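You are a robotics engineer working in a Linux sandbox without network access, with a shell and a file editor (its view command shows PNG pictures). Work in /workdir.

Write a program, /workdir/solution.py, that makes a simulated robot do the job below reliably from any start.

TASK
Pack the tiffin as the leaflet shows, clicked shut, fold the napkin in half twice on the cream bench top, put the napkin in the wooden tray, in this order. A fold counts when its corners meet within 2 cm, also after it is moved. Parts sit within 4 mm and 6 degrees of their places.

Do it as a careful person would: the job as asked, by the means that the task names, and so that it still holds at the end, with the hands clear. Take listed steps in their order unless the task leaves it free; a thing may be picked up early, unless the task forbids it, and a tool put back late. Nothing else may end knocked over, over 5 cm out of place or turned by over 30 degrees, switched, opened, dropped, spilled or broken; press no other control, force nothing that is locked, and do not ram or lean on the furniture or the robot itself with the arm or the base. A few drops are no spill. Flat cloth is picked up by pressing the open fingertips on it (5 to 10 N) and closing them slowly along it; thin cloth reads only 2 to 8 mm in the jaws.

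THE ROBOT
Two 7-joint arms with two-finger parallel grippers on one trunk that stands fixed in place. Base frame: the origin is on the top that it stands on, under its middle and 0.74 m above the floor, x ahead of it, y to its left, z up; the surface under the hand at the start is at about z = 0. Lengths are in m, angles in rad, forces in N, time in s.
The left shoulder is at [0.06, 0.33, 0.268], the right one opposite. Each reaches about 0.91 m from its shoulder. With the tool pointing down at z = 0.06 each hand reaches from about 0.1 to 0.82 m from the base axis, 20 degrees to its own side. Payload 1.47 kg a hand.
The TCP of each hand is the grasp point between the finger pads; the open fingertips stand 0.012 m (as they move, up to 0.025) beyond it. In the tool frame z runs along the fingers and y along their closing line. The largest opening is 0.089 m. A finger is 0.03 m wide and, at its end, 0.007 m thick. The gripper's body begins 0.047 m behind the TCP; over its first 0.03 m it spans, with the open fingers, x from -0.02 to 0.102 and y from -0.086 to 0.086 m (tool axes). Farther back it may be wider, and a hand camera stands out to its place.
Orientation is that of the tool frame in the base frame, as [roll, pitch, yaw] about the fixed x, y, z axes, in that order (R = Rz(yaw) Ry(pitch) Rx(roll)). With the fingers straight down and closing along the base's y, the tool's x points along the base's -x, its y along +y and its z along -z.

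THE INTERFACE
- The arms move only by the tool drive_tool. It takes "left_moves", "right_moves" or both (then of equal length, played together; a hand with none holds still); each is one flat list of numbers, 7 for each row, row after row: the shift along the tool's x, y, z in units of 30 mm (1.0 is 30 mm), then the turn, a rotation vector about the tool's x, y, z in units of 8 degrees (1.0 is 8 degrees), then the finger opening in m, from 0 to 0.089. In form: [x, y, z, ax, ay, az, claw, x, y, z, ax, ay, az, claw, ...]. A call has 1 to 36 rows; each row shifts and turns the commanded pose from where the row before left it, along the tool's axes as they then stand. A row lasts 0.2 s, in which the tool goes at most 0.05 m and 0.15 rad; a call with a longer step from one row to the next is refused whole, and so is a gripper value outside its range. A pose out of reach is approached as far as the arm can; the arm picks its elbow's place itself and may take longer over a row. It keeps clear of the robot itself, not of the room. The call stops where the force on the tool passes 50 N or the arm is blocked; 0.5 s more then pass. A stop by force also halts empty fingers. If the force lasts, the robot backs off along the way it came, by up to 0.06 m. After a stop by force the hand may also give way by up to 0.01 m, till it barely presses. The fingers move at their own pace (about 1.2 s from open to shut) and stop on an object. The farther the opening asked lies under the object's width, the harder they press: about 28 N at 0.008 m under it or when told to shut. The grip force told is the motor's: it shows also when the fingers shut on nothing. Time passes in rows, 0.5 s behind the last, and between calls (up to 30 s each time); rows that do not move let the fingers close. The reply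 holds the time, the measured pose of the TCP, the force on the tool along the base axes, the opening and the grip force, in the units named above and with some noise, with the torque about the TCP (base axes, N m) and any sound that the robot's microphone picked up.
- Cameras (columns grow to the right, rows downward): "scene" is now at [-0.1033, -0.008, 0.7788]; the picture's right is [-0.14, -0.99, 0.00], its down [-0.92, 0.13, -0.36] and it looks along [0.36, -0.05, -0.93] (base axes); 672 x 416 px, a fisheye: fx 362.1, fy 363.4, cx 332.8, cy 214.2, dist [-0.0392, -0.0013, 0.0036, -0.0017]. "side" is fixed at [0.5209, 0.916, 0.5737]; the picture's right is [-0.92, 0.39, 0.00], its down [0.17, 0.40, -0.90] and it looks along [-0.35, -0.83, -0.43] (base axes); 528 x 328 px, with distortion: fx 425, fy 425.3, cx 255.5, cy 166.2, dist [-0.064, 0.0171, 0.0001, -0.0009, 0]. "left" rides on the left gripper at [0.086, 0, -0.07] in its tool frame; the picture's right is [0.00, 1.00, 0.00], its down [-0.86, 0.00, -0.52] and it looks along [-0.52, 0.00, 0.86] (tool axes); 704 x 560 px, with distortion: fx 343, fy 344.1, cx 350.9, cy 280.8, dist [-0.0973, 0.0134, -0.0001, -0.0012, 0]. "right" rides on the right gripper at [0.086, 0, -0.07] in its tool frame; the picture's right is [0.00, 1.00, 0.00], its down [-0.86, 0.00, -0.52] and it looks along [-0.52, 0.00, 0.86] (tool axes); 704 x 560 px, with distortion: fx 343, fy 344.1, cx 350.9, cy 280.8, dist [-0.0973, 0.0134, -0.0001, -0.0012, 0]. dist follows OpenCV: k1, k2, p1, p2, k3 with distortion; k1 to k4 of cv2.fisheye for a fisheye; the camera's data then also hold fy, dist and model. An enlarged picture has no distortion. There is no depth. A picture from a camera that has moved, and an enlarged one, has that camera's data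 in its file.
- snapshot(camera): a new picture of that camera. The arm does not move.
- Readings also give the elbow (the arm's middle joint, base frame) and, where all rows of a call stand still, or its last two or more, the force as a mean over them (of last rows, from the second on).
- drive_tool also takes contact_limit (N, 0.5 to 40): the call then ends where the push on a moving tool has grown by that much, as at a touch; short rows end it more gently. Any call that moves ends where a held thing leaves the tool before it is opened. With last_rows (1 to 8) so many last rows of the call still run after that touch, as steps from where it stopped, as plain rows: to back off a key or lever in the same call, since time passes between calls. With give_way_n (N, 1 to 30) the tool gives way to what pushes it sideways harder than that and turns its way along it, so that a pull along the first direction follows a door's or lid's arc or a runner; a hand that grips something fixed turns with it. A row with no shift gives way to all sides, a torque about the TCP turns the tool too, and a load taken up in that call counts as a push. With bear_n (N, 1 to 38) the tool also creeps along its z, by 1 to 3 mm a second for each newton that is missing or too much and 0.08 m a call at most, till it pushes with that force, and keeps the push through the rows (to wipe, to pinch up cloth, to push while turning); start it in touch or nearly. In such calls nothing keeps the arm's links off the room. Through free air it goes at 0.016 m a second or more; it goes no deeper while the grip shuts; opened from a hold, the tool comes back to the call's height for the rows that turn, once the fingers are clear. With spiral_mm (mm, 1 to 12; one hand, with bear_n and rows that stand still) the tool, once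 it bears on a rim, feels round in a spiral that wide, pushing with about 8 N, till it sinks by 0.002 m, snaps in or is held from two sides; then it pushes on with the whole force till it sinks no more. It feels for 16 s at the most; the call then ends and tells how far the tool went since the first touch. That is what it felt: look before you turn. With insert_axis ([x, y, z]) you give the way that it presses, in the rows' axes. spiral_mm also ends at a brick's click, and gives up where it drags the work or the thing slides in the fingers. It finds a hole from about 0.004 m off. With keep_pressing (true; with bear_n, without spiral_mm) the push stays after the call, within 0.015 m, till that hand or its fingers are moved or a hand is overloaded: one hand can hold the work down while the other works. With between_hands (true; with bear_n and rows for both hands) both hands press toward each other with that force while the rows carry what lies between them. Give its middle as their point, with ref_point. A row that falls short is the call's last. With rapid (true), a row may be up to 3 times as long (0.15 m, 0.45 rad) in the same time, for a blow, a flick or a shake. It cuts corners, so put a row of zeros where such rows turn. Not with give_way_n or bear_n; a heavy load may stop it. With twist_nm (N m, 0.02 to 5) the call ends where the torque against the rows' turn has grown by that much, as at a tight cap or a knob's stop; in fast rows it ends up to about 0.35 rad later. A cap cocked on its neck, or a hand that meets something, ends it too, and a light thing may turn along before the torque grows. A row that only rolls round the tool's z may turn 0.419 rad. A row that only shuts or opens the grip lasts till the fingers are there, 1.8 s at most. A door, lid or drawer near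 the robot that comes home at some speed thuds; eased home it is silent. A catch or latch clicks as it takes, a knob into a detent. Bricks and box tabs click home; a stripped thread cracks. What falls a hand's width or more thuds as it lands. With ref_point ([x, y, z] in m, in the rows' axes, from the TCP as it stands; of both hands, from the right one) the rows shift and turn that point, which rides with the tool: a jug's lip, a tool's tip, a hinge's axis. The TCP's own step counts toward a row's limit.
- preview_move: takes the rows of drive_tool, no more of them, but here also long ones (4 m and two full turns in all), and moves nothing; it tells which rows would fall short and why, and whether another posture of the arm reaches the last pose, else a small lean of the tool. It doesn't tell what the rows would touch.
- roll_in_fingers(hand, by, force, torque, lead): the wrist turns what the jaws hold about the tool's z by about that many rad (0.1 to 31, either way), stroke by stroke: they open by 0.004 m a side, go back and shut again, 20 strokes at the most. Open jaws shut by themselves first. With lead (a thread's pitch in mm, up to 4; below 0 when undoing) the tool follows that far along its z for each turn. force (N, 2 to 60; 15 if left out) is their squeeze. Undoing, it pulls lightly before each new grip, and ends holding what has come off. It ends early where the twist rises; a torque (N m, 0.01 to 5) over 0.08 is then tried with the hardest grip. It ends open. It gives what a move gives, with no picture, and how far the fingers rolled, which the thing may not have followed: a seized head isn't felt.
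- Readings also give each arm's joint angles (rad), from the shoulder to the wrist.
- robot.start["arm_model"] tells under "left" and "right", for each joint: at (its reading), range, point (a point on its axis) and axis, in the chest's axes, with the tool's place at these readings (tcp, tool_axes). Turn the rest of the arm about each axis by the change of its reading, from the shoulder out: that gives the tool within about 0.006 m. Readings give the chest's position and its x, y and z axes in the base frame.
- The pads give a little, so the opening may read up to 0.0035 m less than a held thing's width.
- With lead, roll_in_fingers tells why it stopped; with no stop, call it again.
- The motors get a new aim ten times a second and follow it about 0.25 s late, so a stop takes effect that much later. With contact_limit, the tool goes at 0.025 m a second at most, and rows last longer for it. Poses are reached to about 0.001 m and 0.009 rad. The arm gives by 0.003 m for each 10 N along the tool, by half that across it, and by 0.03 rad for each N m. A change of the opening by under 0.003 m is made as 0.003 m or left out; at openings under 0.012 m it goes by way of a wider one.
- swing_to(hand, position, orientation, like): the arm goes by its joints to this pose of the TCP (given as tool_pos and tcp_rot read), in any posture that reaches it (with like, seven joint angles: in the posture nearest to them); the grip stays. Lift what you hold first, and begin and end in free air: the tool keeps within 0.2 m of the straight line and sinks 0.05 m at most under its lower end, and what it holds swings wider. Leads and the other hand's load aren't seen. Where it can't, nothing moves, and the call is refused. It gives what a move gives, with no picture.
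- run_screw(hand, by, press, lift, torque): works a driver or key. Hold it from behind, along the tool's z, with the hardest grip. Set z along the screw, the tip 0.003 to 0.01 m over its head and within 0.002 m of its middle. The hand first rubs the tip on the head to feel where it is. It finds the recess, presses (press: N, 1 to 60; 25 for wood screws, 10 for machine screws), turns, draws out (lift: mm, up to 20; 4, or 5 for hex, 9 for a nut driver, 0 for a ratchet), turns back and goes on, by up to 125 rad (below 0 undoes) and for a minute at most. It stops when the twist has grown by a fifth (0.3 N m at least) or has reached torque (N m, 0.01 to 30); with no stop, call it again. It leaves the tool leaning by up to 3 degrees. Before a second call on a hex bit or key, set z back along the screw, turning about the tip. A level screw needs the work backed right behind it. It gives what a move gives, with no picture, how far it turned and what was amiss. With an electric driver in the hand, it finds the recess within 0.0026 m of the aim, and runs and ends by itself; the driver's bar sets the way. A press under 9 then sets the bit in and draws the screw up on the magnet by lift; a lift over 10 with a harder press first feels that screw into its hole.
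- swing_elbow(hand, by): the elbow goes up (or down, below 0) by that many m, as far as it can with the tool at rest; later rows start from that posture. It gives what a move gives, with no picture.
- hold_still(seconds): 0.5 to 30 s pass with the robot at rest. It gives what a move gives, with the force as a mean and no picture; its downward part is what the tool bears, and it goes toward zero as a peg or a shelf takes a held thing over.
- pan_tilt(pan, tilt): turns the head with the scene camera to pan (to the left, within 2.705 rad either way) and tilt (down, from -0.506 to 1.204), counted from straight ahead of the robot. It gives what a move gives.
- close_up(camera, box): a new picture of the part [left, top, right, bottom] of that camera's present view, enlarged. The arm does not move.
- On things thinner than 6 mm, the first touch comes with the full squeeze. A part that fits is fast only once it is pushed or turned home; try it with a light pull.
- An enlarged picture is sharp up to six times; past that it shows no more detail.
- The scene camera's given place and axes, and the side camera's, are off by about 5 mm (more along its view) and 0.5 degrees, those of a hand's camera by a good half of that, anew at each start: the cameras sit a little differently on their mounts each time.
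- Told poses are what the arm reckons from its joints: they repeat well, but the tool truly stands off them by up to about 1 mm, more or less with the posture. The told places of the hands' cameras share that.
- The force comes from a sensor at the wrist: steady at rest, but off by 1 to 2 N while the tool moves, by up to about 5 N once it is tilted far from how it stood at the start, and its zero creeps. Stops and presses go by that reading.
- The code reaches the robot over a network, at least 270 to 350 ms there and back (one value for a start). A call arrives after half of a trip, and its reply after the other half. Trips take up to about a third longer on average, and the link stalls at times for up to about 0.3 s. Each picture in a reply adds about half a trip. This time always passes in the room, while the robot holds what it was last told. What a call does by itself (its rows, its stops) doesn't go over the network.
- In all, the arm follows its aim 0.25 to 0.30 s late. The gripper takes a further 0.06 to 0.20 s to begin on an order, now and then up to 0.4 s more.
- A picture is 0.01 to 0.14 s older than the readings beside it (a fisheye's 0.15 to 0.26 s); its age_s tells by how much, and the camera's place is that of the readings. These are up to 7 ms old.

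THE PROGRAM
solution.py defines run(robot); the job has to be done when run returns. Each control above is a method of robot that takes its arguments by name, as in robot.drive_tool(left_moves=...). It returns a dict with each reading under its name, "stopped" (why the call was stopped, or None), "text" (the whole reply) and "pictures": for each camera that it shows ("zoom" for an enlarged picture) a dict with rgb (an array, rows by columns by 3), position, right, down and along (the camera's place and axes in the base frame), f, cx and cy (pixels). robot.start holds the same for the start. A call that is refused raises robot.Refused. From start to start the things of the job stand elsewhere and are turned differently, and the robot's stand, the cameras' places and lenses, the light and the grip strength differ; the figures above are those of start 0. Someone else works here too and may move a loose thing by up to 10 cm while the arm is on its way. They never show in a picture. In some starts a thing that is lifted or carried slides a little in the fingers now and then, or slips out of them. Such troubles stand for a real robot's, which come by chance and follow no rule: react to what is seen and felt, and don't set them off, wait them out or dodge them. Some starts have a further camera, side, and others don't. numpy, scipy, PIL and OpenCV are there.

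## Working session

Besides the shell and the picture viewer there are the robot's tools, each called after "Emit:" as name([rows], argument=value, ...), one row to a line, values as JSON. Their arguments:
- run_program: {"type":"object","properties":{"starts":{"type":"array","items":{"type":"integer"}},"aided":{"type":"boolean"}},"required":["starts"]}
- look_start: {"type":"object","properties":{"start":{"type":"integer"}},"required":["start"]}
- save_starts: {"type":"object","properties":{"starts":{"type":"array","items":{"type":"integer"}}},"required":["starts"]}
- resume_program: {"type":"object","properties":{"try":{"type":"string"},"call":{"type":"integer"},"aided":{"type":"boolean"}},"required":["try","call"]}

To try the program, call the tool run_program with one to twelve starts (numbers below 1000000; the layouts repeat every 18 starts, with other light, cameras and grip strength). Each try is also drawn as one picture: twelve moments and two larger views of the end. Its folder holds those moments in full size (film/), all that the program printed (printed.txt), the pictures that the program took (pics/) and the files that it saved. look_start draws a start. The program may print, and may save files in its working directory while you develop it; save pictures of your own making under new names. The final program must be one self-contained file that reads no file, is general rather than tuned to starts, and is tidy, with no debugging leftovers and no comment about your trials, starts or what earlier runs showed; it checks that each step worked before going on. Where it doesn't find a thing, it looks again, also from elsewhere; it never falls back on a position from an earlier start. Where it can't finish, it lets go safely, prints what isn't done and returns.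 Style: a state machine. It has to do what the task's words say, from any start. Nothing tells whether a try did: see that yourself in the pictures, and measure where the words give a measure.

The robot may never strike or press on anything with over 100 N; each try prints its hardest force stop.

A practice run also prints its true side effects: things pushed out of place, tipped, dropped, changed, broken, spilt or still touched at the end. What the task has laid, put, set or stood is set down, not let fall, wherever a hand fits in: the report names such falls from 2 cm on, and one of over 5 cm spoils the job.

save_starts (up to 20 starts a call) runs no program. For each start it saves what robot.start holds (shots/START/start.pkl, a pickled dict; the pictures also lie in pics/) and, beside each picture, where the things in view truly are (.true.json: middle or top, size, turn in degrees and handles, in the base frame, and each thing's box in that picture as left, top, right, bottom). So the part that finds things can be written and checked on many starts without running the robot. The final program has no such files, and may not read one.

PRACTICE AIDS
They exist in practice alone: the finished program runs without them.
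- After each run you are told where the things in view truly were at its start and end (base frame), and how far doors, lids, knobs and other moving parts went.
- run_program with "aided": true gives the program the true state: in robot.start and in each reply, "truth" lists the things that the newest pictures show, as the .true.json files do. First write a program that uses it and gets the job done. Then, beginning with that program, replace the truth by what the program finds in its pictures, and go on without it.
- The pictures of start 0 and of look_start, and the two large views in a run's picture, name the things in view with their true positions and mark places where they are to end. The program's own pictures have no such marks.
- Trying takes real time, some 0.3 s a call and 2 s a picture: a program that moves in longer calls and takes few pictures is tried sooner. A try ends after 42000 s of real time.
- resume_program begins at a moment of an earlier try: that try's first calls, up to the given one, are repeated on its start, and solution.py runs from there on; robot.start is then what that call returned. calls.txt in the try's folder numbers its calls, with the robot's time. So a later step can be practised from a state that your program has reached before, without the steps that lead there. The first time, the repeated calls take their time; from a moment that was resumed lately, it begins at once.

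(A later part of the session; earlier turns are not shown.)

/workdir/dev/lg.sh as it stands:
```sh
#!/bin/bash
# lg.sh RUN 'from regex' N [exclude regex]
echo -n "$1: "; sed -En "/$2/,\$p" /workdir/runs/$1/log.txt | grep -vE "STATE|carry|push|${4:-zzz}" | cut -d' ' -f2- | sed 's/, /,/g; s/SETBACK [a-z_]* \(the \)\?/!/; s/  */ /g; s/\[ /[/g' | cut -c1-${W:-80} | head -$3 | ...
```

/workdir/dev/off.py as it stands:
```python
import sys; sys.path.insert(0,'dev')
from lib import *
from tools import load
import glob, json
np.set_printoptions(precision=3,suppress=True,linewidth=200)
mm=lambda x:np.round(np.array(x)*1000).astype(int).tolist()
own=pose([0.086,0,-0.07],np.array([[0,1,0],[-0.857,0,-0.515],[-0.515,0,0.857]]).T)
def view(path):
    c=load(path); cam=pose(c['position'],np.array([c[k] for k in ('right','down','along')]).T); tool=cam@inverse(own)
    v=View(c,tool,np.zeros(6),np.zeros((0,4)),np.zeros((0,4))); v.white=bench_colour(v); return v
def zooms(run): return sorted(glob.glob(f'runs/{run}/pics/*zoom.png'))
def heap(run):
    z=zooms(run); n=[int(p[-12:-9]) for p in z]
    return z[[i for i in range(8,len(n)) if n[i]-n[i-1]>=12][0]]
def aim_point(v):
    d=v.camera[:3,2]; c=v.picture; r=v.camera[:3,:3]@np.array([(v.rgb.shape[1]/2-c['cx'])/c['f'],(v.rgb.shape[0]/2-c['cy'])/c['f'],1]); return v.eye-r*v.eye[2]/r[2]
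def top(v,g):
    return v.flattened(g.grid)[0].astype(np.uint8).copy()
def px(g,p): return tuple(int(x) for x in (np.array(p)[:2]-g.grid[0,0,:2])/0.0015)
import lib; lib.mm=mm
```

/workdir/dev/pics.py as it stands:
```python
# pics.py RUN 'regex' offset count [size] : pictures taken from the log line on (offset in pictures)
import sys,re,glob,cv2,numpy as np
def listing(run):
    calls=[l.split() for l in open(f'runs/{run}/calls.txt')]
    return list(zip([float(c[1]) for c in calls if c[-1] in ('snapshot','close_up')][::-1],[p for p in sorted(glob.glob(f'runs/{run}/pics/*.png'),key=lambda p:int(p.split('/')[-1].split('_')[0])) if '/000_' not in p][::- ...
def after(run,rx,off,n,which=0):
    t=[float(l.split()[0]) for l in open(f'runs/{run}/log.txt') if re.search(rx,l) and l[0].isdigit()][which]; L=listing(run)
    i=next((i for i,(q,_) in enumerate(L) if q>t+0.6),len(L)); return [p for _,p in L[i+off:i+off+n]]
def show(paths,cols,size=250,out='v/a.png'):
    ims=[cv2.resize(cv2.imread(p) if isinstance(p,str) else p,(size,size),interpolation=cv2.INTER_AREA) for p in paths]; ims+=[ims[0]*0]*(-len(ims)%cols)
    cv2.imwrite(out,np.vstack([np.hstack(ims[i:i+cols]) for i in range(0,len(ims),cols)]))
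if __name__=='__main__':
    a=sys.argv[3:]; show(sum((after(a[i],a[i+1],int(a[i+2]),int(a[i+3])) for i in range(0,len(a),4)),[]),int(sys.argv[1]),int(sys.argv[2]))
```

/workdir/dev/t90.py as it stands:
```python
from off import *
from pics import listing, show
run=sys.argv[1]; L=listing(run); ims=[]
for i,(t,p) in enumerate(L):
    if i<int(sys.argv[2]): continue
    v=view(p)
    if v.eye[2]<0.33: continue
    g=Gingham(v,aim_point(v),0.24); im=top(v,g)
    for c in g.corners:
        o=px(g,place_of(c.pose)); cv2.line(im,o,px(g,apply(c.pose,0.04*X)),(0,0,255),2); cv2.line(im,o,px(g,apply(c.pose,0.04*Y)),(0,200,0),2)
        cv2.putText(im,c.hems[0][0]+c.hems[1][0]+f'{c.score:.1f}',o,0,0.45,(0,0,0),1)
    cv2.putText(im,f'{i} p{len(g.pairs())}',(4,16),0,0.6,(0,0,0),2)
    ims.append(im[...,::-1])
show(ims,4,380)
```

```bash
cd /workdir && sed -i 's/if i<int(sys.argv\[2\]): continue/if i<int(sys.argv[2]) or len(ims)>=int(sys.argv[3]): continue/; s/show(ims,4,380)/show(ims,5,300)/' dev/t90.py && python3 dev/t90.py 138_start214 4 25
```

```text
(no output)
```

View /workdir/v/a.png

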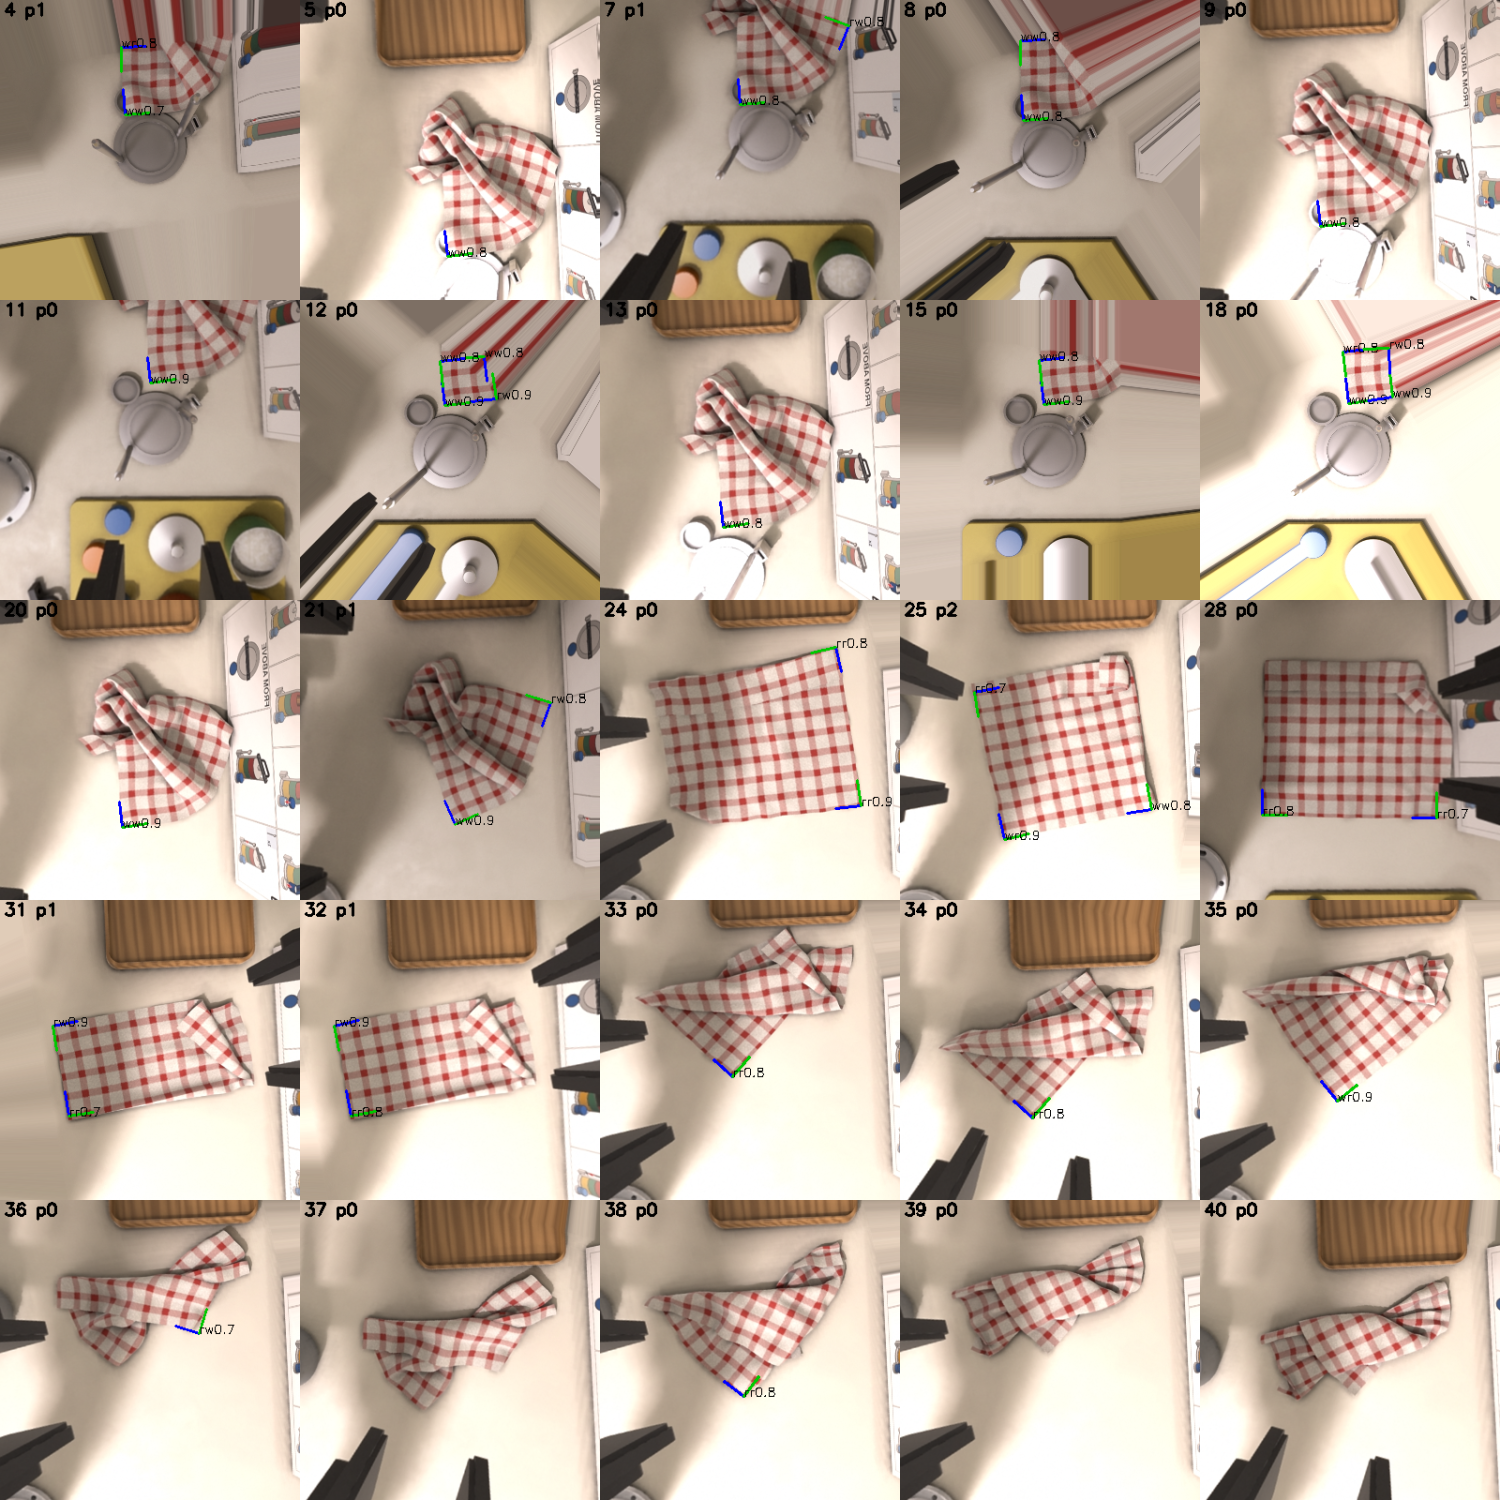

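```bash
cd /workdir && W=130 dev/lg.sh 138_start202 'DROP spoon' 22; W=130 dev/lg.sh 138_start207 'DROP spoon' 50; cat src/55_pack.py
```

```text
138_start202: DROP spoon row 1/5 from 58 to [285,289,11] foot 2 tilt 85 hand [285,338,122]|!it slipped out of the fingers|find spoon [-1,1,7] 0.84 86|find spoon [-1,1,-2] 0.88 86|plan right -79 [1.2 1.2 0.3 0.4 -0.3 1.6 2.7]|!there is no clear way for the arm|plan right -79 [1.2 1.2 0.3 0.4 -0.3 1.6 2.7]|!there is no clear way for the arm|plan right -79 [1.2 1.2 0.3 0.4 -0.3 1.6 2.7]|!there is no clear way for the arm|plan right -79 [1.2 1.2 0.3 0.4 -0.3 1.6 2.7]|!there is no clear way for the arm|plan right -79 [1.2 1.2 0.3 0.4 -0.3 1.6 2.7]|!there is no clear way for the arm|plan right -79 [1.2 1.2 0.3 0.4 -0.3 1.6 2.7]|!there is no clear way for the arm|plan right -79 [1.2 1.2 0.3 0.4 -0.3 1.6 2.7]|!there is no clear way for the arm|plan right -79 [1.2 1.2 0.3 0.4 -0.3 1.6 2.7]|!there is no clear way for the arm|plan right -79 [1.2 1.2 0.3 0.4 -0.3 1.6 2.7]|!there is no clear way for the arm|
138_start207: DROP spoon row 1/5 from 60 to [286,484,14] foot 9 tilt 90 hand [289,545,123]|!it slipped out of the fingers|find spoon [1,1,0] 0.82 91|find spoon [2,1,1] 0.85 92|plan left 84 [-0.7 -0.4 0. 2.8 -0. 0.7 0.8]|confirm spoon [1,1,1] (0.84,1.0)|confirm spoon [1,1,1] (0.85,1.0)|grip 0.0118 [-0.3 0.2 -2.9] [-1.8 0.9 4.7]|skim 31 [-40] [0.1] 4 [0,0,0,0,0,0,0,0,0,0,0,0,0,0,0,0,0,0,0,0,0,0,0,0,0,0,0,0,0,-1]|held [0.4 1.9 -0. ] [-1.1 -0.4 0.2] 0.53|down [0,0,1]|plan right -57 [1. 0.6 -0. 1.5 0. 1. 2. ]|confirm spoon [2,-2,1] (0.83,1.0)|confirm spoon [2,-2,1] (0.82,1.0)|grip 0.0118 [0.5 0.2 -2. ] [1.3 0.8 3.4]|475 drive_tool stopped in row 1 (right hand): the held thing left the tool; the commanded pose is now the measured one [([421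,439,|!it slipped out of the fingers|find spoon [2,-1,0] 0.73 88|find spoon [4,0,1] 0.73 90|plan right 126 [1. 0.6 0. 1.6 0. 1. -1.2]|confirm spoon [1,0,2] (0.86,1.0)|confirm spoon [1,0,1] (0.83,1.0)|504 drive_tool stopped in row 2 (right hand): the held thing left the tool; the commanded pose is now the measured one [([420,440,|!it slipped out of the fingers|plan right -55 [1. 0.6 -0. 1.6 -0. 1. 1.9]|confirm spoon [2,-2,2] (0.81,1.0)|confirm spoon [2,-2,1] (0.82,1.0)|grip 0.003 [-0.7 0.1 -0.5] [0.5 0.6 0.5]|!fingers did not get the spoon|plan right 127 [1. 0.6 -0. 1.6 -0. 0.9 -1.2]|confirm spoon [0,1,0] (0.82,1.0)|confirm spoon [0,1,1] (0.81,1.0)|grip 0.0111 [0.8 0.9 -2.4] [-0.2 0.5 3.6]|pass 22 [-90. 60. 60.]|531 swing_to stopped (right hand): the held thing left the tool; the commanded pose is now the measured one [([420,440,560],[2.0,0|!it slipped out of the fingers|find spoon [59,39,35] 0.43 94|find spoon [62,38,23] 0.32 107|find spoon [305,529,11] 0.38 99|find spoon [268,486,9] 0.39 80|find spoon [-162,342,92] 0.3 103|find spoon [-180,356,25] 0.39 106|find spoon [109,922,-12] 0.51 85|find spoon [91,956,42] 0.36 85|find spoon None (0.06,0.0)|find spoon None (0.1,1.0)|find spoon None (0.14,1.0)|find spoon None (0.15,1.0)|find spoon None (0.1,1.0)|find spoon None (0.04,1.0)|


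# ------------------------------------------------------ packing the tiffin

SPOON_LEAN = 9 * DEG
RELEASE = 0.005    # how much the fingers open to let go; there is little room for them inside a tin


def withdrawn(frame):
    """Straight up from this tool pose, or back along the fingers where they lie flatter."""
    return np.where(frame[..., 2:3, 2:3] < -0.9, raised(frame, 0.05), backed(frame, 0.05))


def likeness(earlier, frames):
    """How much each pose is like the earlier ones: 1 for each that is the same."""
    return sum(np.exp(-apart(one, frames) / 0.03 - norm(spin_of(inverse(one) @ frames))) for one in earlier)


def downward(arm):
    """Straight down, in the tool's axes."""
    return (-arm.aim[2, :3]).tolist()


@dataclass
class Errand:
    """A part to be brought to one of some poses: straight to a place beside that pose, or else carried level."""
    part: object
    hold: Hold
    goals: np.ndarray
    beside: np.ndarray = None
    height: float = None    # at which it is carried, if not over everything
    step: float = 0.025     # how far it is carried in each row

    @property
    def level(self):
        return self.beside is None


class Packer:
    """Picks the parts up and seats them."""

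    def __init__(self, mover, eyes, scout):
        self.mover, self.eyes, self.scout, self.room = mover, eyes, scout, mover.room
        self.held = self.origin = self.vacated = None
        self.tried, self.clicked = {}, set()
        self.picks, self.blocked = [], []

    def overhead(self, frames, height=None):
        """The poses raised to this height, or else till they clear everything on the bench."""
        height = height or max(some[2] for tubes in self.room.tubes.values() for some in tubes) + 0.025
        return raised(frames, height - frames[..., 2, 3])

    def lifted(self, errand, place):
        return self.overhead(place, errand.height) if errand.level else raised(place, 0.05)

    def approach(self, errand, goals):
        """The part's last poses on the way to the goals."""
        if errand.level:
            return [self.overhead(goals, errand.height), goals]
        above = raised(goals, errand.beside[2])
        return [above @ shift(errand.beside[:2]), above, goals]

    def plan(self, errand, **wishes):
        """The arm, the grasp and the posture to begin in, rather not as before; None if there is no way."""
        hold, place, ignore = errand.hold, self.scout.places[errand.part.name], [errand.part.name]
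        picks, puts = place @ hold.grasps, errand.goals[:, None] @ hold.grasps
        opened = moved_balls(place @ shift(hold.entry) @ hold.grasps, hand_balls(hold.width + hold.slack))
        released = moved_balls(puts, hand_balls(hold.width + RELEASE))
        gaps = [self.room.gap(hands, ignore) * self.room.off_ground(hands) for hands in (opened, released)]
        merits = hold.merits + sum(np.where(gap > 0, np.minimum(gap, 0.012), -np.inf) for gap in gaps)
        merits = merits - 0.05 * (abs(picks[:, 2, 1]) + abs(puts[..., 2, 1]))
        merits = merits - 0.002 * abs(wrap(yaw_of(puts) - yaw_of(picks))) - 0.0005 * abs(yaw_of(picks))
        merits -= 0.02 * likeness(self.picks, picks) + np.where(likeness(self.blocked, picks) > 0.65, np.inf, 0)
        if errand.part.base:
            merits -= 0.03 * (self.room.gaps((apply(puts, CAMERA) + place_of(puts)) / 2) < 0.006)
        ranked = np.argsort(-merits, axis=None)[:np.isfinite(merits).sum()]
        for first in range(0, min(len(ranked), 1500), 300):
            goal, grasp = np.divmod(ranked[first:first + 300], len(picks))
            carried = [self.lifted(errand, place), *self.approach(errand, errand.goals[goal])]
            way = [backed(picks[grasp], 0.08), picks[grasp], *(frames @ hold.grasps[grasp] for frames in carried),
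                   withdrawn(puts[goal, grasp])]
            choice = self.mover.choose(way, hold.width + RELEASE, merits[goal, grasp], ignore, **wishes)
            if choice:
                return choice[0], hold.grasps[grasp[choice[1]]], choice[2]
        return None

    def first_possible(self, errands):
        """The first of these errands for which there is a plan, with that plan; else the last, with None."""
        for errand in errands:
            plan = self.plan(errand)
            if plan:
                break
        return errand, plan

    def take(self, errand, plan=None):
        """Picks the part up in a way that suits the errand. Gives the arm."""
        plan = plan or self.plan(errand)
        if not plan:
            errand.hold.slack = 0.007
            plan = self.plan(errand)
        if not plan:
            raise Cramped(f'the hands find no way to move the {errand.part.name}')
        arm, grasp, _ = plan
        self.mover.rest(self.mover.other(arm))
        self.reach_for(errand, *plan)
        self.mover.go(arm, backed(self.scout.confirm(arm, errand.part) @ grasp, 0.04), step=0.02)
        self.seize(errand, arm, grasp, self.scout.confirm(arm, errand.part))
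        self.mover.lift(arm, 0.01 if errand.level else 0.05, step=0.006)
        return arm

    def reach_for(self, errand, arm, grasp, posture):
        """Brings the open hand before the part."""
        pick = self.scout.places[errand.part.name] @ grasp
        self.picks.append(pick)
        self.note('plan', arm.name, round(yaw_of(pick) / DEG), np.round(posture, 1))
        self.mover.travel(arm, backed(pick, 0.08), posture)
        self.mover.grip(arm, errand.hold.width + errand.hold.slack)

    def seize(self, errand, arm, grasp, place):
        """Brings the fingers round the part and closes them."""
        mover, part, width = self.mover, errand.part, errand.hold.width
        entry = place @ shift(errand.hold.entry) @ grasp
        mover.go(arm, backed(entry, 0.04))
        mover.feel(arm, backed(entry, -errand.hold.beyond), 5, 0.002 if errand.hold.beyond else 0.004)
        if apart(arm.pose, entry) > 0.005:
            self.note('met', mm(place_of(inverse(entry) @ arm.pose)), np.round(arm.force, 1), mm(place_of(grasp))); self.eyes.look(arm.name)
            self.blocked.append(place @ grasp)
            raise Setback(f'the fingers met something on the way to the {part.name}')
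        if any(errand.hold.entry):
            mover.go(arm, shift(place_of(place @ grasp - entry)) @ arm.aim, step=0.002)
        mover.grip(arm, max(width - 0.009, 0))
        self.note('grip', arm.width, np.round(1000 * (place_of(arm.pose) - place_of(place @ grasp)), 1), np.round(arm.force, 1))
        if not max(width - 0.004, 0.001) < arm.width < width + 0.003:
            raise Setback(f'the fingers did not get the {part.name}')
        self.grasp(arm, part, place)
        self.origin = part, place
        self.scout.forget(part)

    def grasp(self, arm, part, frame):
        self.held = inverse(arm.pose) @ frame
        arm.load = moved_balls(self.held, part.balls)

    def measure_held(self, arm, part):
        """Sees how the part sits in the fingers now."""
        frame = arm.pose @ self.held
        view = self.scout.picture_of(arm, part, frame)
        guesses = [Sighting(part.shape, raised(frame, -slid), part.loose, held=True)
                   for slid in ((0, 0.003, 0.006) if part.nests else (0,))]
        sighting, merit = best_fit([view], guesses, 0.004, lambda guess: -5 * apart(guess.pose, frame), 0.001)
        self.note('held', np.round(1000 * (place_of(sighting.pose) - place_of(frame)), 1), np.round(spin_of(sighting.pose @ inverse(frame)) / DEG, 1), round(float(merit), 2))
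        if merit > 0.3 + 60 * norm(place_of(sighting.pose - frame)[:2]):
            self.grasp(arm, part, sighting.pose)

    def skim(self, arm, goal, least, step):
        """Carries the part to the tool's goal, by the way on which the things on the bench let it stay lowest."""
        balls = np.vstack([hand_balls(arm.width), arm.load])
        first, last = np.array([arm.aim, goal]) @ self.held
        least = least or BOARD_TOP + 0.009 + last[2, 3] - (moved_balls(goal, balls) @ [0, 0, 1, -1]).min()
        first, last = self.overhead(np.array([upright(place_of(first), yaw_of(first @ inverse(last))) @ turn_of(last),
                                              last]), least)
        aside, share = (some[:, None] for some in choices(np.linspace(-0.12, 0.12, 7), (0.1, 0.3, 0.55)))
        vias = shift(aside * unit(np.cross(Z, place_of(last - first)))) @ blend(first, last, share)
        ways = np.array(in_pieces([[first, vias, last]], 0.02, 0.2)[0]) @ inverse(self.held)
        needed = np.zeros(ways.shape[:2])
        for rise in np.arange(0, 0.2, 0.01):
            blocked = needed > rise - 0.005
            needed[blocked] += 0.01 * (self.room.gap(moved_balls(raised(ways[blocked], rise), balls)) < 0.009)
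        needed[-1] = goal[2, 3] - ways[-1, :, 2, 3]
        gone = np.cumsum(apart(ways, np.vstack([ways[:1], ways[:-1]])), axis=0)
        heights = (needed - 4 * np.maximum(abs(gone[:, None] - gone) - 0.015, 0)).max(1)
        ways = raised(ways, heights)
        gaps, _ = self.mover.trace(arm, ways[::3], arm.width, posture=arm.joints)
        costs = (np.diff(gone, axis=0) * (0.02 + np.minimum(heights[1:], 0.05))).sum(0)
        best = np.where(gaps > 0, costs, 1 + abs(aside[:, 0])).argmin()
        self.note('skim', mm(least), mm(aside[best]), share[best], mm(gaps[best]), str(mm(heights[:, best] / 10)).replace(' ', ''))
        self.mover.go(arm, *ways[:, best], step=step)

    def carry(self, arm, errand, low=False):
        """Brings the held part over the best goal that the arm can follow down. Gives its number."""
        mover, width = self.mover, arm.width + RELEASE
        way = [frames @ inverse(self.held) for frames in self.approach(errand, errand.goals)]
        start = self.lifted(errand, arm.aim @ self.held) @ inverse(self.held) if errand.level else arm.aim
        laden = errand.level or mover.plan(arm, [start, way[0]], width, posture=arm.joints)[0] > 0
        with arm.unladen():
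            gaps = mover.plan(arm, [start] + way, width, posture=arm.joints)[0] * laden
        merits = np.minimum(gaps, 0.012) - 0.002 * abs(wrap(yaw_of(way[0]) - yaw_of(arm.aim)))
        best = best_of(gaps, merits, f'the arm cannot bring the {errand.part.name} there')
        self.note('carry', errand.level, mm(gaps.max()))
        if errand.level:
            self.skim(arm, raised(way[-1][best], 0.025) if low else way[0][best], errand.height, errand.step)
        else:
            mover.go(arm, way[0][best], step=errand.step)
        return best

    def let_go(self, arm):
        self.mover.grip(arm, min(max(arm.width + RELEASE, 0.012), OPEN))
        arm.load = arm.load[:0]
        self.mover.go(arm, withdrawn(arm.aim), step=0.012)

    def put_back(self, arm):
        """Sets the held part down where it was taken, or else on what lies below it."""
        part, place = self.origin
        way = self.overhead(arm.aim @ self.held), self.overhead(place), raised(place, 0.05)
        try:
            self.mover.rest(self.mover.other(arm))
            self.mover.go(arm, *(frame @ inverse(self.held) for frame in way), step=0.018)
            self.scout.record(part, place)
        finally:
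            self.mover.feel(arm, raised(arm.aim, -(arm.aim @ self.held)[2, 3] - 0.005), 4, 0.005)

    def set_down(self, errand, plan=None):
        """Moves the part to one of the errand's goals on the board. Gives that pose."""
        arm = self.take(errand, plan)
        goal = errand.goals[self.carry(arm, errand, low=True)]
        self.measure_held(arm, errand.part)
        self.mover.go(arm, raised(goal, 0.015) @ inverse(self.held), step=0.015)
        self.mover.feel(arm, raised(goal, -0.004) @ inverse(self.held), 3)
        self.note('down', mm(place_of(arm.pose @ self.held) - place_of(goal)))
        self.let_go(arm)
        return goal

    def on_board(self, yaws):
        x, y, yaw = choices((0.05, 0.1, 0), (-0.05, 0.03), yaws)
        return self.room.board @ upright(vector(x, y, BOARD_TOP), yaw)

    def stand_handle(self):
< truncated lines 229-283 >
        yaw, pitch, roll = choices(ROUND[3:10], np.array([30, 45, 60]) * DEG, ROUND)
        takes = shift((0.3, 0.05, 0.18)) @ pointing(yaw, pitch) @ turn(Z, roll)
        gives = takes @ inverse(self.held @ grasp)
        with giver.unladen():
            gaps, both = self.mover.plan_both([[backed(takes, 0.08), takes], [gives, withdrawn(gives)]], 0.02)
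        best = best_of(gaps, gaps, 'the hands find no way to pass the spoon')
        self.note('pass', mm(gaps[best]), np.round(np.array([yaw[best], pitch[best], roll[best]]) / DEG))
        self.scout.forget(SPOON)
        self.mover.rest(self.mover.left)
        self.mover.travel(giver, gives[best], both[best, 1])
        self.scout.record(SPOON, giver.pose @ self.held)
        self.reach_for(errand, self.mover.left, grasp, both[best, 0])

    def hand_over(self):
        """Passes the lying spoon from hand to hand, so that the one that is to put it in has it by its flats."""
        taker, errand = self.mover.left, self.errand(SPOON)
        way = [goal @ errand.hold.grasps for goal in self.approach(errand, errand.goals)]
        gaps, postures = self.mover.plan(taker, way, RELEASE, ['spoon'], NOBODY)
        best = best_of(gaps, gaps + errand.hold.merits, 'the arm cannot bring the spoon there')
        grasp, giver = errand.hold.grasps[best], self.pinch_spoon()
        self.mover.lift(giver, 0.06, step=0.01)
        for turns in (0, np.pi), (0,):
            self.offer_spoon(giver, errand, grasp)
            if self.sight_spoon(giver, turns):
                break
        self.seize(errand, taker, grasp, giver.pose @ self.held)
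        self.origin = SPOON, shift(self.vacated) @ turn_of(errand.goals[0])
        self.let_go(giver)
        self.sight_spoon(taker, (0,))
        self.mover.rest(giver)
        self.mover.travel(taker, way[0][best], postures[best])
        return taker

    def fetch(self, part):
        """Picks the part up for packing, however it lies. Gives the arm."""
        for _ in range(5):
            if self.scout.places[part.name][2, 2] > 0.75:
                return self.take(self.errand(part))
            if part is SPOON:
                return self.hand_over()
            self.stand_handle() if part is HANDLE else self.turn_up(part)
        raise Setback(f'the {part.name} does not come to stand')

    def seek(self, part, near):
        """Looks for a part that has fallen or has been moved: first lying anyhow, then as it stood at the start."""
        with suppress(Setback):
            if isinstance(part, Part) or part.name == self.origin[0].name == 'spoon':
                return self.scout.hunt(LOOSE_SPOON if part is SPOON else part, near)
        return self.scout.find_spoon() if part is SPOON else self.scout.search([part], near)

    def seats(self, part):
        middle = part.seat.copy()
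        if part.base in self.scout.seated:
            middle[:2] = self.scout.seated[part.base][:2, 3]
        return upright(middle, part.symmetry)

    def errand(self, part):
        hold = replace(part.hold(), slack=0.008) if part.name in self.tried else part.hold()
        return Errand(part, hold, self.scout.carrier @ self.seats(part), part.beside)

    def line_up(self, arm, part):
        """Brings the held part over its seat, as both are seen now. Gives the seat."""
        mover, scout = self.mover, self.scout
        for _ in range(3):
            errand = self.errand(part)
            seat = self.tried[part.name] = self.seats(part)[self.carry(arm, errand)]
            if errand.level:
                mover.go(arm, arm.aim @ shift(-0.04 * X))
            if scout.check_carrier(arm):
                scout.sight_slot(arm) if part is SPOON else self.measure_held(arm, part)
                way = self.approach(errand, scout.carrier @ seat)[:-1]
                mover.go(arm, *[frame @ inverse(self.held) for frame in way], step=0.015)
                return seat
            mover.lift(arm, 0.1)
            scout.seek_carrier([self.eyes.look(arm.name)], *(place_of(scout.carrier) + side for side in (-0.2, 0.2)))
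        raise Setback('the carrier is not to be seen')

    def sight_base(self, arm, part, goal):
        """The part's goal, set right by a close look at what it goes on."""
        base = NAMED[part.base]
        guess = raised(goal, base.seat[2] - part.seat[2])
        self.mover.go(arm, raised(goal, 0.035 if part.is_lid else 0.06) @ inverse(self.held), step=0.015)
        frame = self.scout.match(base, [self.scout.picture_of(arm, base, guess)], [guess], 0.006)
        self.measure_held(arm, part)
        self.note('confirm', base, frame, self.scout.last, None if frame is None else np.round(1000 * (place_of(frame) - place_of(goal)), 1))
        return goal if frame is None else shift((place_of(frame) - place_of(goal))[:2]) @ goal

    def lower(self, arm, part, goal, searching):
        """Lowers the tool to the goal, and may feel round for the fit on a rim. Tells whether it got there."""
        mover, over = self.mover, 0.014
        off = lambda: np.round(1000 * (place_of(arm.pose) - place_of(goal)), 1)
        if not mover.feel(arm, raised(goal, over), 6, 0.005):
            self.note('hover', off())
            mover.line_up(arm, goal)
            mover.feel(arm, raised(arm.aim, -over - 0.004), 4)
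        self.note('touch', off(), np.round(arm.force, 1), mover.heard)
        if arm.pose[2, 3] > goal[2, 3] + over + 0.005:
            raise Setback(f'the {part.name} met something on its way down')
        for search in ({}, {'spiral_mm': 3}, {'spiral_mm': 6}) if searching else ({},):
            if arm.pose[2, 3] > goal[2, 3] + 0.0025:
                mover.rows({arm: [(arm.aim, arm.opening)] * 5}, bear_n=5, insert_axis=downward(arm), **search)
                self.note('borne', search, off(), np.round(arm.force, 1), mover.heard)
        if arm.pose[2, 3] > goal[2, 3] + (0.004 if searching else 0.0025):
            return False
        if part.is_lid and norm(place_of(arm.pose - goal)[:2]) > 0.0015:
            mover.go(arm, raised(goal, 0.002), step=0.001)
            self.note('centred', off())
        return True

    def thread(self, arm, seat):
        """Slides one corner of the leaning spoon into the slot, and the rest after it."""
        mover, lean = self.mover, np.sign((seat @ inverse(self.held))[:3, 2] @ seat[:3, 1]) * SPOON_LEAN

        def tool(across, along, height, share=1.0):
            offset = vector(across, along * np.sign(lean), height)
            return seat @ shift(offset) @ turn(X, share * lean) @ inverse(self.held)

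        mouth = SLOT_TOP - SPOON.seat[2]
        off = lambda: (np.round(1000 * place_of(inverse(seat) @ arm.pose @ self.held), 1), np.round(arm.force, 1))
        for reach, span in ((0.002, 0.0025), (0.0035, 0.0025), (0.002, 0.006), (0.005, 0.004)):
            mover.go(arm, tool(-reach, span, mouth + 0.013), step=0.01)
            mover.line_up(arm, arm.aim)
            push = max(1.0, float(arm.force[2]) + 3)
            mover.feel(arm, shift(-0.017 * Z) @ arm.aim, 2.5, 0.0015)
            self.note('touch', *off(), round(np.arccos(-arm.pose[2, 2]) / DEG), push)
            start, first = arm.aim, tool(-reach, span, 0)
            sweep = [(-reach, span)] * 7 + [(across, span) for across in np.linspace(-reach, reach + 0.0015, 11)]
            sweep += [(reach + 0.0005, along) for along in np.linspace(span, 0.0005 - span, 8)]
            mover.rows({arm: [(shift(place_of(tool(*point, 0) - first)) @ start, arm.opening) for point in sweep]},
                       bear_n=push, insert_axis=downward(arm))
            self.note('swept', *off())
            tip = place_of(inverse(seat) @ arm.aim @ self.held)
            mover.go(arm, tool(tip[0], 0, tip[2], 0), step=0.002)
            self.note('upright', *off())
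            bottom = shift(-(tip[2] + 0.002) * Z) @ arm.aim
            mover.feel(arm, bottom, 6, 0.003)
            self.note('in', *off())
            if 0.007 < apart(arm.pose, bottom) < mouth - 0.005:
                mover.feel(arm, bottom, 15, 0.002)
                self.note('in', *off())
            if (inverse(seat) @ arm.pose @ self.held)[2, 3] < 0.016:
                return True
            mover.lift(arm, 0.02, step=0.005)
        raise Setback('the spoon does not go into its slot')

    def touch_top(self, arm, lid, frame):
        """Sets the lowest edge of the fingertips on the middle of the lid."""
        self.mover.grip(arm, 0.014)
        edge = shift(np.clip(arm.aim[2, 0] / 10, -0.006, 0.006) * X)
        top = by_tips(shift(apply(frame, lid.height * Z)) @ turn_of(arm.aim) @ edge, 0.014)
        self.mover.go(arm, raised(top, 0.008), step=0.015)
        self.mover.line_up(arm, top)
        self.mover.feel(arm, raised(arm.aim, -0.013), 3)
        self.note('top', np.round(1000 * (place_of(arm.pose) - place_of(top)), 1))

    def clear_off(self, arm):
        """Raises the empty hand, whose fingertips may have borne on something."""
        with suppress(Slipped):
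            self.mover.lift(arm, 0.01, step=0.005)
        self.mover.lift(arm, max(self.overhead(arm.aim)[2, 3] - arm.aim[2, 3], 0.005))

    def centre_pickle(self, arm, lid):
        """Slides the pickle pot, which stands loose, to the middle by the fingertips on its lid."""
        for _ in range(3):
            frame, step = self.scout.pickle_astray(arm)
            self.note('astray', np.round(1000 * step, 1))
            if norm(step) < 0.0016:
                return
            self.touch_top(arm, lid, frame)
            slide = [(shift(share * step) @ arm.aim, arm.opening) for share in (0, 0, 0, 0, 0.25, 0.5, 0.75, 1, 1, 1)]
            self.mover.rows({arm: slide}, bear_n=4, insert_axis=downward(arm))
            self.clear_off(arm)

    def pack(self, part, failures):
        """Takes the part to its seat, and sees that it sits there."""
        mover, scout, clicked = self.mover, self.scout, part.name in self.clicked
        near = min((place_of(arm.pose) for arm in mover.arms), key=lambda point: point[2]) * [1, 1, 0]
        if part.name in self.tried and (part.name not in scout.places or clicked):
            scout.forget(part)
            scout.find_carrier_again(mover.left)
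            if scout.check_seat(mover.left, part, self.tried[part.name], clicked or not part.clicks, clicked):
                return
            if clicked:
                raise Setback(f'the {part.name} clicked, but is not seen in its place')
        if part.name not in scout.places:
            self.seek(part, near)
        arm = self.fetch(part)
        seat = self.line_up(arm, part)
        goal = self.sight_base(arm, part, scout.carrier @ seat) if part.base else scout.carrier @ seat
        if part is SPOON:
            home = self.thread(arm, goal)
        else:
            searching = failures > 1 if part.nests else part.name != 'pickle pot'
            home = self.lower(arm, part, goal @ inverse(self.held), searching)
        if part is HANDLE:
            home = mover.push(arm)
        goal = arm.pose @ self.held
        self.let_go(arm)
        if home and part.is_lid:
            self.touch_top(arm, part, goal)
            home = mover.push(arm)
        if home and part.clicks:
            self.clicked.add(part.name)
        self.clear_off(arm)
        if home and part.name == 'pickle lid':
            self.centre_pickle(arm, part)
        if not scout.check_seat(arm, part, seat, home):
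            raise Setback(f'the {part.name} does not sit in its place')

    def move_carrier(self, cloth, *others):
        """Slides the carrier by a post till it is clear of the cloth, the left shoulder and the other points."""
        mover, start = self.mover, self.scout.carrier
        x, y, yaw = choices(np.arange(0.22, 0.4, 0.01), np.arange(-0.1, 0.1, 0.01), np.arange(-90, 91, 15) * DEG)
        sites = upright(vector(x, start[1, 3] + y), yaw_of(start) + yaw)
        points, passed = apply(sites, FOOTPRINT), apply(blend(start, sites, 0.5), FOOTPRINT)
        room = np.min([self.room.free_top(points, ['carrier']), self.room.free_top(passed, ['carrier']) + 0.006,
                       cloth.query(points[..., :2])[0] - 0.006], axis=(0, 2))
        merits = 5 * np.minimum(room, 0.016) + 20 * np.minimum(room, 0.008) - apart(sites, start) - 0.04 * abs(yaw)
        for point, enough in (mover.left.shoulder, 0.21), *product(others, [0.11]):
            merits += 2 * np.minimum(norm((points - point)[..., :2]).min(1), enough)
        site, post, side = choices(np.argsort(-merits)[:20], (0, 1), np.array([90, -90, 60, -60, 120, -120]) * DEG)
        grasps = by_tips(shift(POSTS[post] + (POST_SHOULDER - 0.016) * Z) @ pointing(side), 2 * POST_RADIUS)
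        way = [raised(start @ grasps, 0.07), start @ grasps, sites[site] @ grasps, raised(sites[site] @ grasps, 0.07)]
        choice = mover.choose(way, 0.04, merits[site] + 0.02 * abs(np.sin(side)), ['carrier'])
        if not choice:
            raise Setback('the hands find no way to move the carrier')
        arm, best, posture = choice
        above, pick, put, _ = (frames[best] for frames in way)
        self.note('draw', arm.name, mm(place_of(sites[site[best]] - start)), round(yaw[site[best]] / DEG), mm(room[site[best]]))
        mover.rest(mover.other(arm))
        mover.travel(arm, above, posture)
        mover.grip(arm, 0.04)
        if not self.scout.check_carrier(arm) or mover.feel(arm, pick, 5, 0.005):
            raise Setback('the carrier is no longer where it was')
        mover.grip(arm, 0)
        self.note('grip', arm.width)
        if arm.width > POST_RADIUS:
            mover.go(arm, raised(pick, 0.002), raised(put, 0.002), put, step=0.008)
            self.scout.record_carrier(sites[site[best]])
        mover.grip(arm, 0.03)
        mover.lift(arm, 0.07)

    def park(self):
        """Carries the tiffin to the board, turned so that a hand can put the spoon in."""
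        scout, start, seat = self.scout, self.scout.carrier, self.scout.seated['handle']
        self.vacated = place_of(start) if self.vacated is None else self.vacated
        x, y, yaw = choices((0.07, 0.02), (0.04, -0.01), ROUND)
        sites = self.room.board @ upright(vector(x, y, BOARD_TOP), yaw)
        turns = [abs(wrap(yaw_of(sites) - yaw)) for yaw in (yaw_of(scout.places['spoon']) + np.pi, yaw_of(start))]
        for site in sites[np.argsort(turns[0] + 0.3 * turns[1] - 15 * (x + y))]:
            scout.record_carrier(site)
            suits = self.plan(self.errand(SPOON), clearance=0.001)
            scout.record_carrier(start)
            scout.record(TIFFIN, start @ seat)
            errand = Errand(TIFFIN, TIFFIN.hold(), site[None] @ seat, height=POST_SHOULDER + 0.017, step=0.008)
            plan = suits and self.plan(errand)
            if plan:
                self.note('site', mm(place_of(site)), round(yaw_of(site) / DEG))
                return scout.record_carrier(self.set_down(errand, plan) @ inverse(seat))
        raise Setback('the hands find no way to move the tiffin')
```

```bash
cd /workdir && sed -n 228,285p src/55_pack.py; grep -n "def " src/30_move.py | tr '\n' ' ' | sed 's/    def //g; s/(self[^)]*)://g'; sed -n '/    def travel/,/    def grip/p' src/30_move.py | head -150
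```

```text
        errands = [Errand(HANDLE, HANDLE.by_end(), self.on_board(yaws) @ LYING)
                   for yaws in (np.array([90, 60, 120]) * DEG, ROUND)]
        if self.room.on_ground(place_of(self.scout.places['handle']))[2]:
            steep = self.on_board(ROUND[::2]) @ shift(0.004 * Z) @ turn(X, 25 * DEG)
            errands.insert(0, Errand(HANDLE, HANDLE.by_legs(), steep, 0.045 * Z))
        self.scout.search([HANDLE], place_of(self.set_down(*self.first_possible(errands))))

    def turn_up(self, part):
        """Gives an overturned part a quarter turn, and sets it down where the board has most room."""
        place, half = self.scout.places[part.name], BOARD_HALF - part.radius
        spots = apply(self.room.board, level_grid(-half, half, BOARD_TOP, 0.015).reshape(-1, 3))
        merits = np.minimum(self.room.free_top(spots, [part.name, 'board']), 0.08) - 0.1 * abs(spots[:, 0] - 0.38)
        goals = np.vstack(upright(spots[np.argsort(-merits)[:7:3], None], ROUND[::2]))
        inverted, tilts = place[2, 2] < -0.7, np.array([0, 28, -28]) * DEG
        if inverted:
            postures = shift(part.radius * Z) @ turn(Y, np.pi / 2) @ upright(-part.middle, ROUND[::2])
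        else:
            postures = raised(turn(Y, tilts), part.radius * abs(np.sin(tilts)))
        errand = Errand(part, part.aslant(inverted), np.vstack(goals[:, None] @ postures), 0.05 * Z)
        self.scout.hunt(part, place_of(self.set_down(errand)))

    def pinch_spoon(self):
        """The right hand picks the lying spoon up; where it does not reach, the left brings the spoon nearer."""
        spoon, right = LOOSE_SPOON, self.mover.right
        for _ in range(4):
            place = self.scout.places['spoon']
            errand = Errand(spoon, spoon.by_edges(place, [0.01], (0, 15, 30)), place[None], 0.1 * Z)
            plan = self.plan(errand, favour=-1)
            if plan and plan[0] is right:
                return self.take(errand, plan)
            lying = spoon.lying[int(place[2, 0] < 0)]
            away = heading(self.vacated - right.shoulder) - heading(lying[:3, 2])
            hold = spoon.by_edges(place, (0.012, 0.03, 0.055), (0, 15, 30, 45, -15, -30))
            errands = [Errand(spoon, hold, upright(self.vacated, away + yaws) @ shift(-0.06 * lying[:2, 2]) @ lying)
                       for yaws in (ROUND[8:17], ROUND)]
            self.scout.record(spoon, self.set_down(*self.first_possible(errands)))
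        raise Setback('the right hand does not reach the spoon')

    def sight_spoon(self, holder, turns):
        """Sees with both hands' cameras how the spoon is held. Tells whether its dome faces the way it was thought."""
        frame = holder.pose @ self.held
        views = [self.scout.picture_of(arm, LOOSE_SPOON, frame) for arm in self.mover.arms]
        off, tilt, yaw = choices((-0.003, 0, 0.003), (-0.08, 0, 0.08), turns)
        guesses = [Sighting(LOOSE_SPOON.shape, guess, (0.003,) * 3 + (0.05,) * 3, held=True)
                   for guess in frame @ shift(vector(off, 0)) @ turn(Y, tilt) @ turn(Z, yaw)]
        sighting, merit = best_fit(views, guesses, 0.008, step=0.0016, keep=8)
        self.note('held', np.round(1000 * place_of(inverse(frame) @ sighting.pose), 1), np.round(spin_of(inverse(frame) @ sighting.pose) / DEG, 1), round(float(merit), 2)); self.note('confirm', SPOON, sighting.pose)
        if merit < 0.35:
            raise Setback('the spoon is not to be seen in the fingers')
        self.grasp(holder, LOOSE_SPOON, sighting.pose)
        return frame[:3, 0] @ sighting.pose[:3, 0] > 0

    def offer_spoon(self, giver, errand, grasp):
        """Holds the spoon out, and brings the left hand before it."""
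        yaw, pitch, roll = choices(ROUND[3:10], np.array([30, 45, 60]) * DEG, ROUND)
        takes = shift((0.3, 0.05, 0.18)) @ pointing(yaw, pitch) @ turn(Z, roll)
        gives = takes @ inverse(self.held @ grasp)
        with giver.unladen():
27:def hand_balls(width): 37:def balls_at(centres, radii): 41:def moved_balls(frame, balls): 45:def joined(*bodies): 49:def ball_gap(first, second): 55:def in_pieces(ways, step, angle): 68:def choices(*values): 73:def best_of(gaps, merits, complaint): 80:def outside(aside, above): 85:def local(frame, points): 89:def as_moves(rows): 100:def tube(top, outer, inner=-1, height=9): 108:__init__ 114:gaps(self, points, ignore=()): 129:gap(self, balls, ignore=()): 133:off_ground 139:on_ground 144:stances 154:free_top(self, points, ignore=()): 167:__init__ 178:read 185:unladen 193:chain 202:solve 218:seeds 230:leeway 235:balls 251:body 258:__init__ 266:call 277:other 280:gap 289:trace(self, arm, way, width, ignore=(), partner=None, posture=None): 310:plan(self, arm, way, width, ignore=(), partner=None, posture=None): 315:plan_both(self, ways, width, ignore=()): 325:choose(self, way, width, merits, ignore=(), clearance=0.0, favour=0.05): 336:rows 354:judge(stopped, missed, options=()): 363:drive 368:go 371:lift 374:feel 378:push 394:line_up 401:grip 405:swing 422:swing_stops 443:routes 461:travel(self, arm, goal, joints=None, ignore=()): 482:rest 487:def viewing(point, yaw, distance, lean):     def travel(self, arm, goal, joints=None, ignore=()):
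        """Swings to the goal through free air, by another way where one is refused."""
        if joints is None:
            (gap,), (joints,) = self.plan(arm, [goal], arm.opening, ignore)
            if gap <= 0:
                raise Setback('a pose is out of reach')
        for tried in range(6):
            route = next(islice(self.routes(arm, goal, joints, ignore), tried * tried, None), None)
            if route is None:
                break
            rise, postures, drop = route
            goals = [arm.chain(posture)[0] for posture in postures[:-1]] + [raised(goal, drop)]
            with suppress(FellShort):
                if rise:
                    self.lift(arm, rise)
                if all(self.swing(arm, *stop) for stop in zip(goals, postures)):
                    return self.go(arm, goal) if drop else None
        if self.plan(arm, [arm.aim, goal], arm.opening, ignore, posture=arm.joints)[0][0] <= 0:
            raise Setback('there is no clear way for the arm')
        return self.go(arm, goal)

    def rest(self, arm):
        if apart(arm.pose, REST[arm.name]) > 0.01:
            self.travel(arm, REST[arm.name], self.resting[arm])


def viewing(point, yaw, distance, lean):
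    """The tool pose whose camera stands on the yaw side of the point and looks at it, leaning so far."""
    eye = upright(point, yaw) @ shift(vector(distance * np.sin(lean), 0, distance * np.cos(lean)))
    return eye @ pointing(0, CAMERA_PITCH - lean - 13 * DEG) @ shift(-CAMERA)
```

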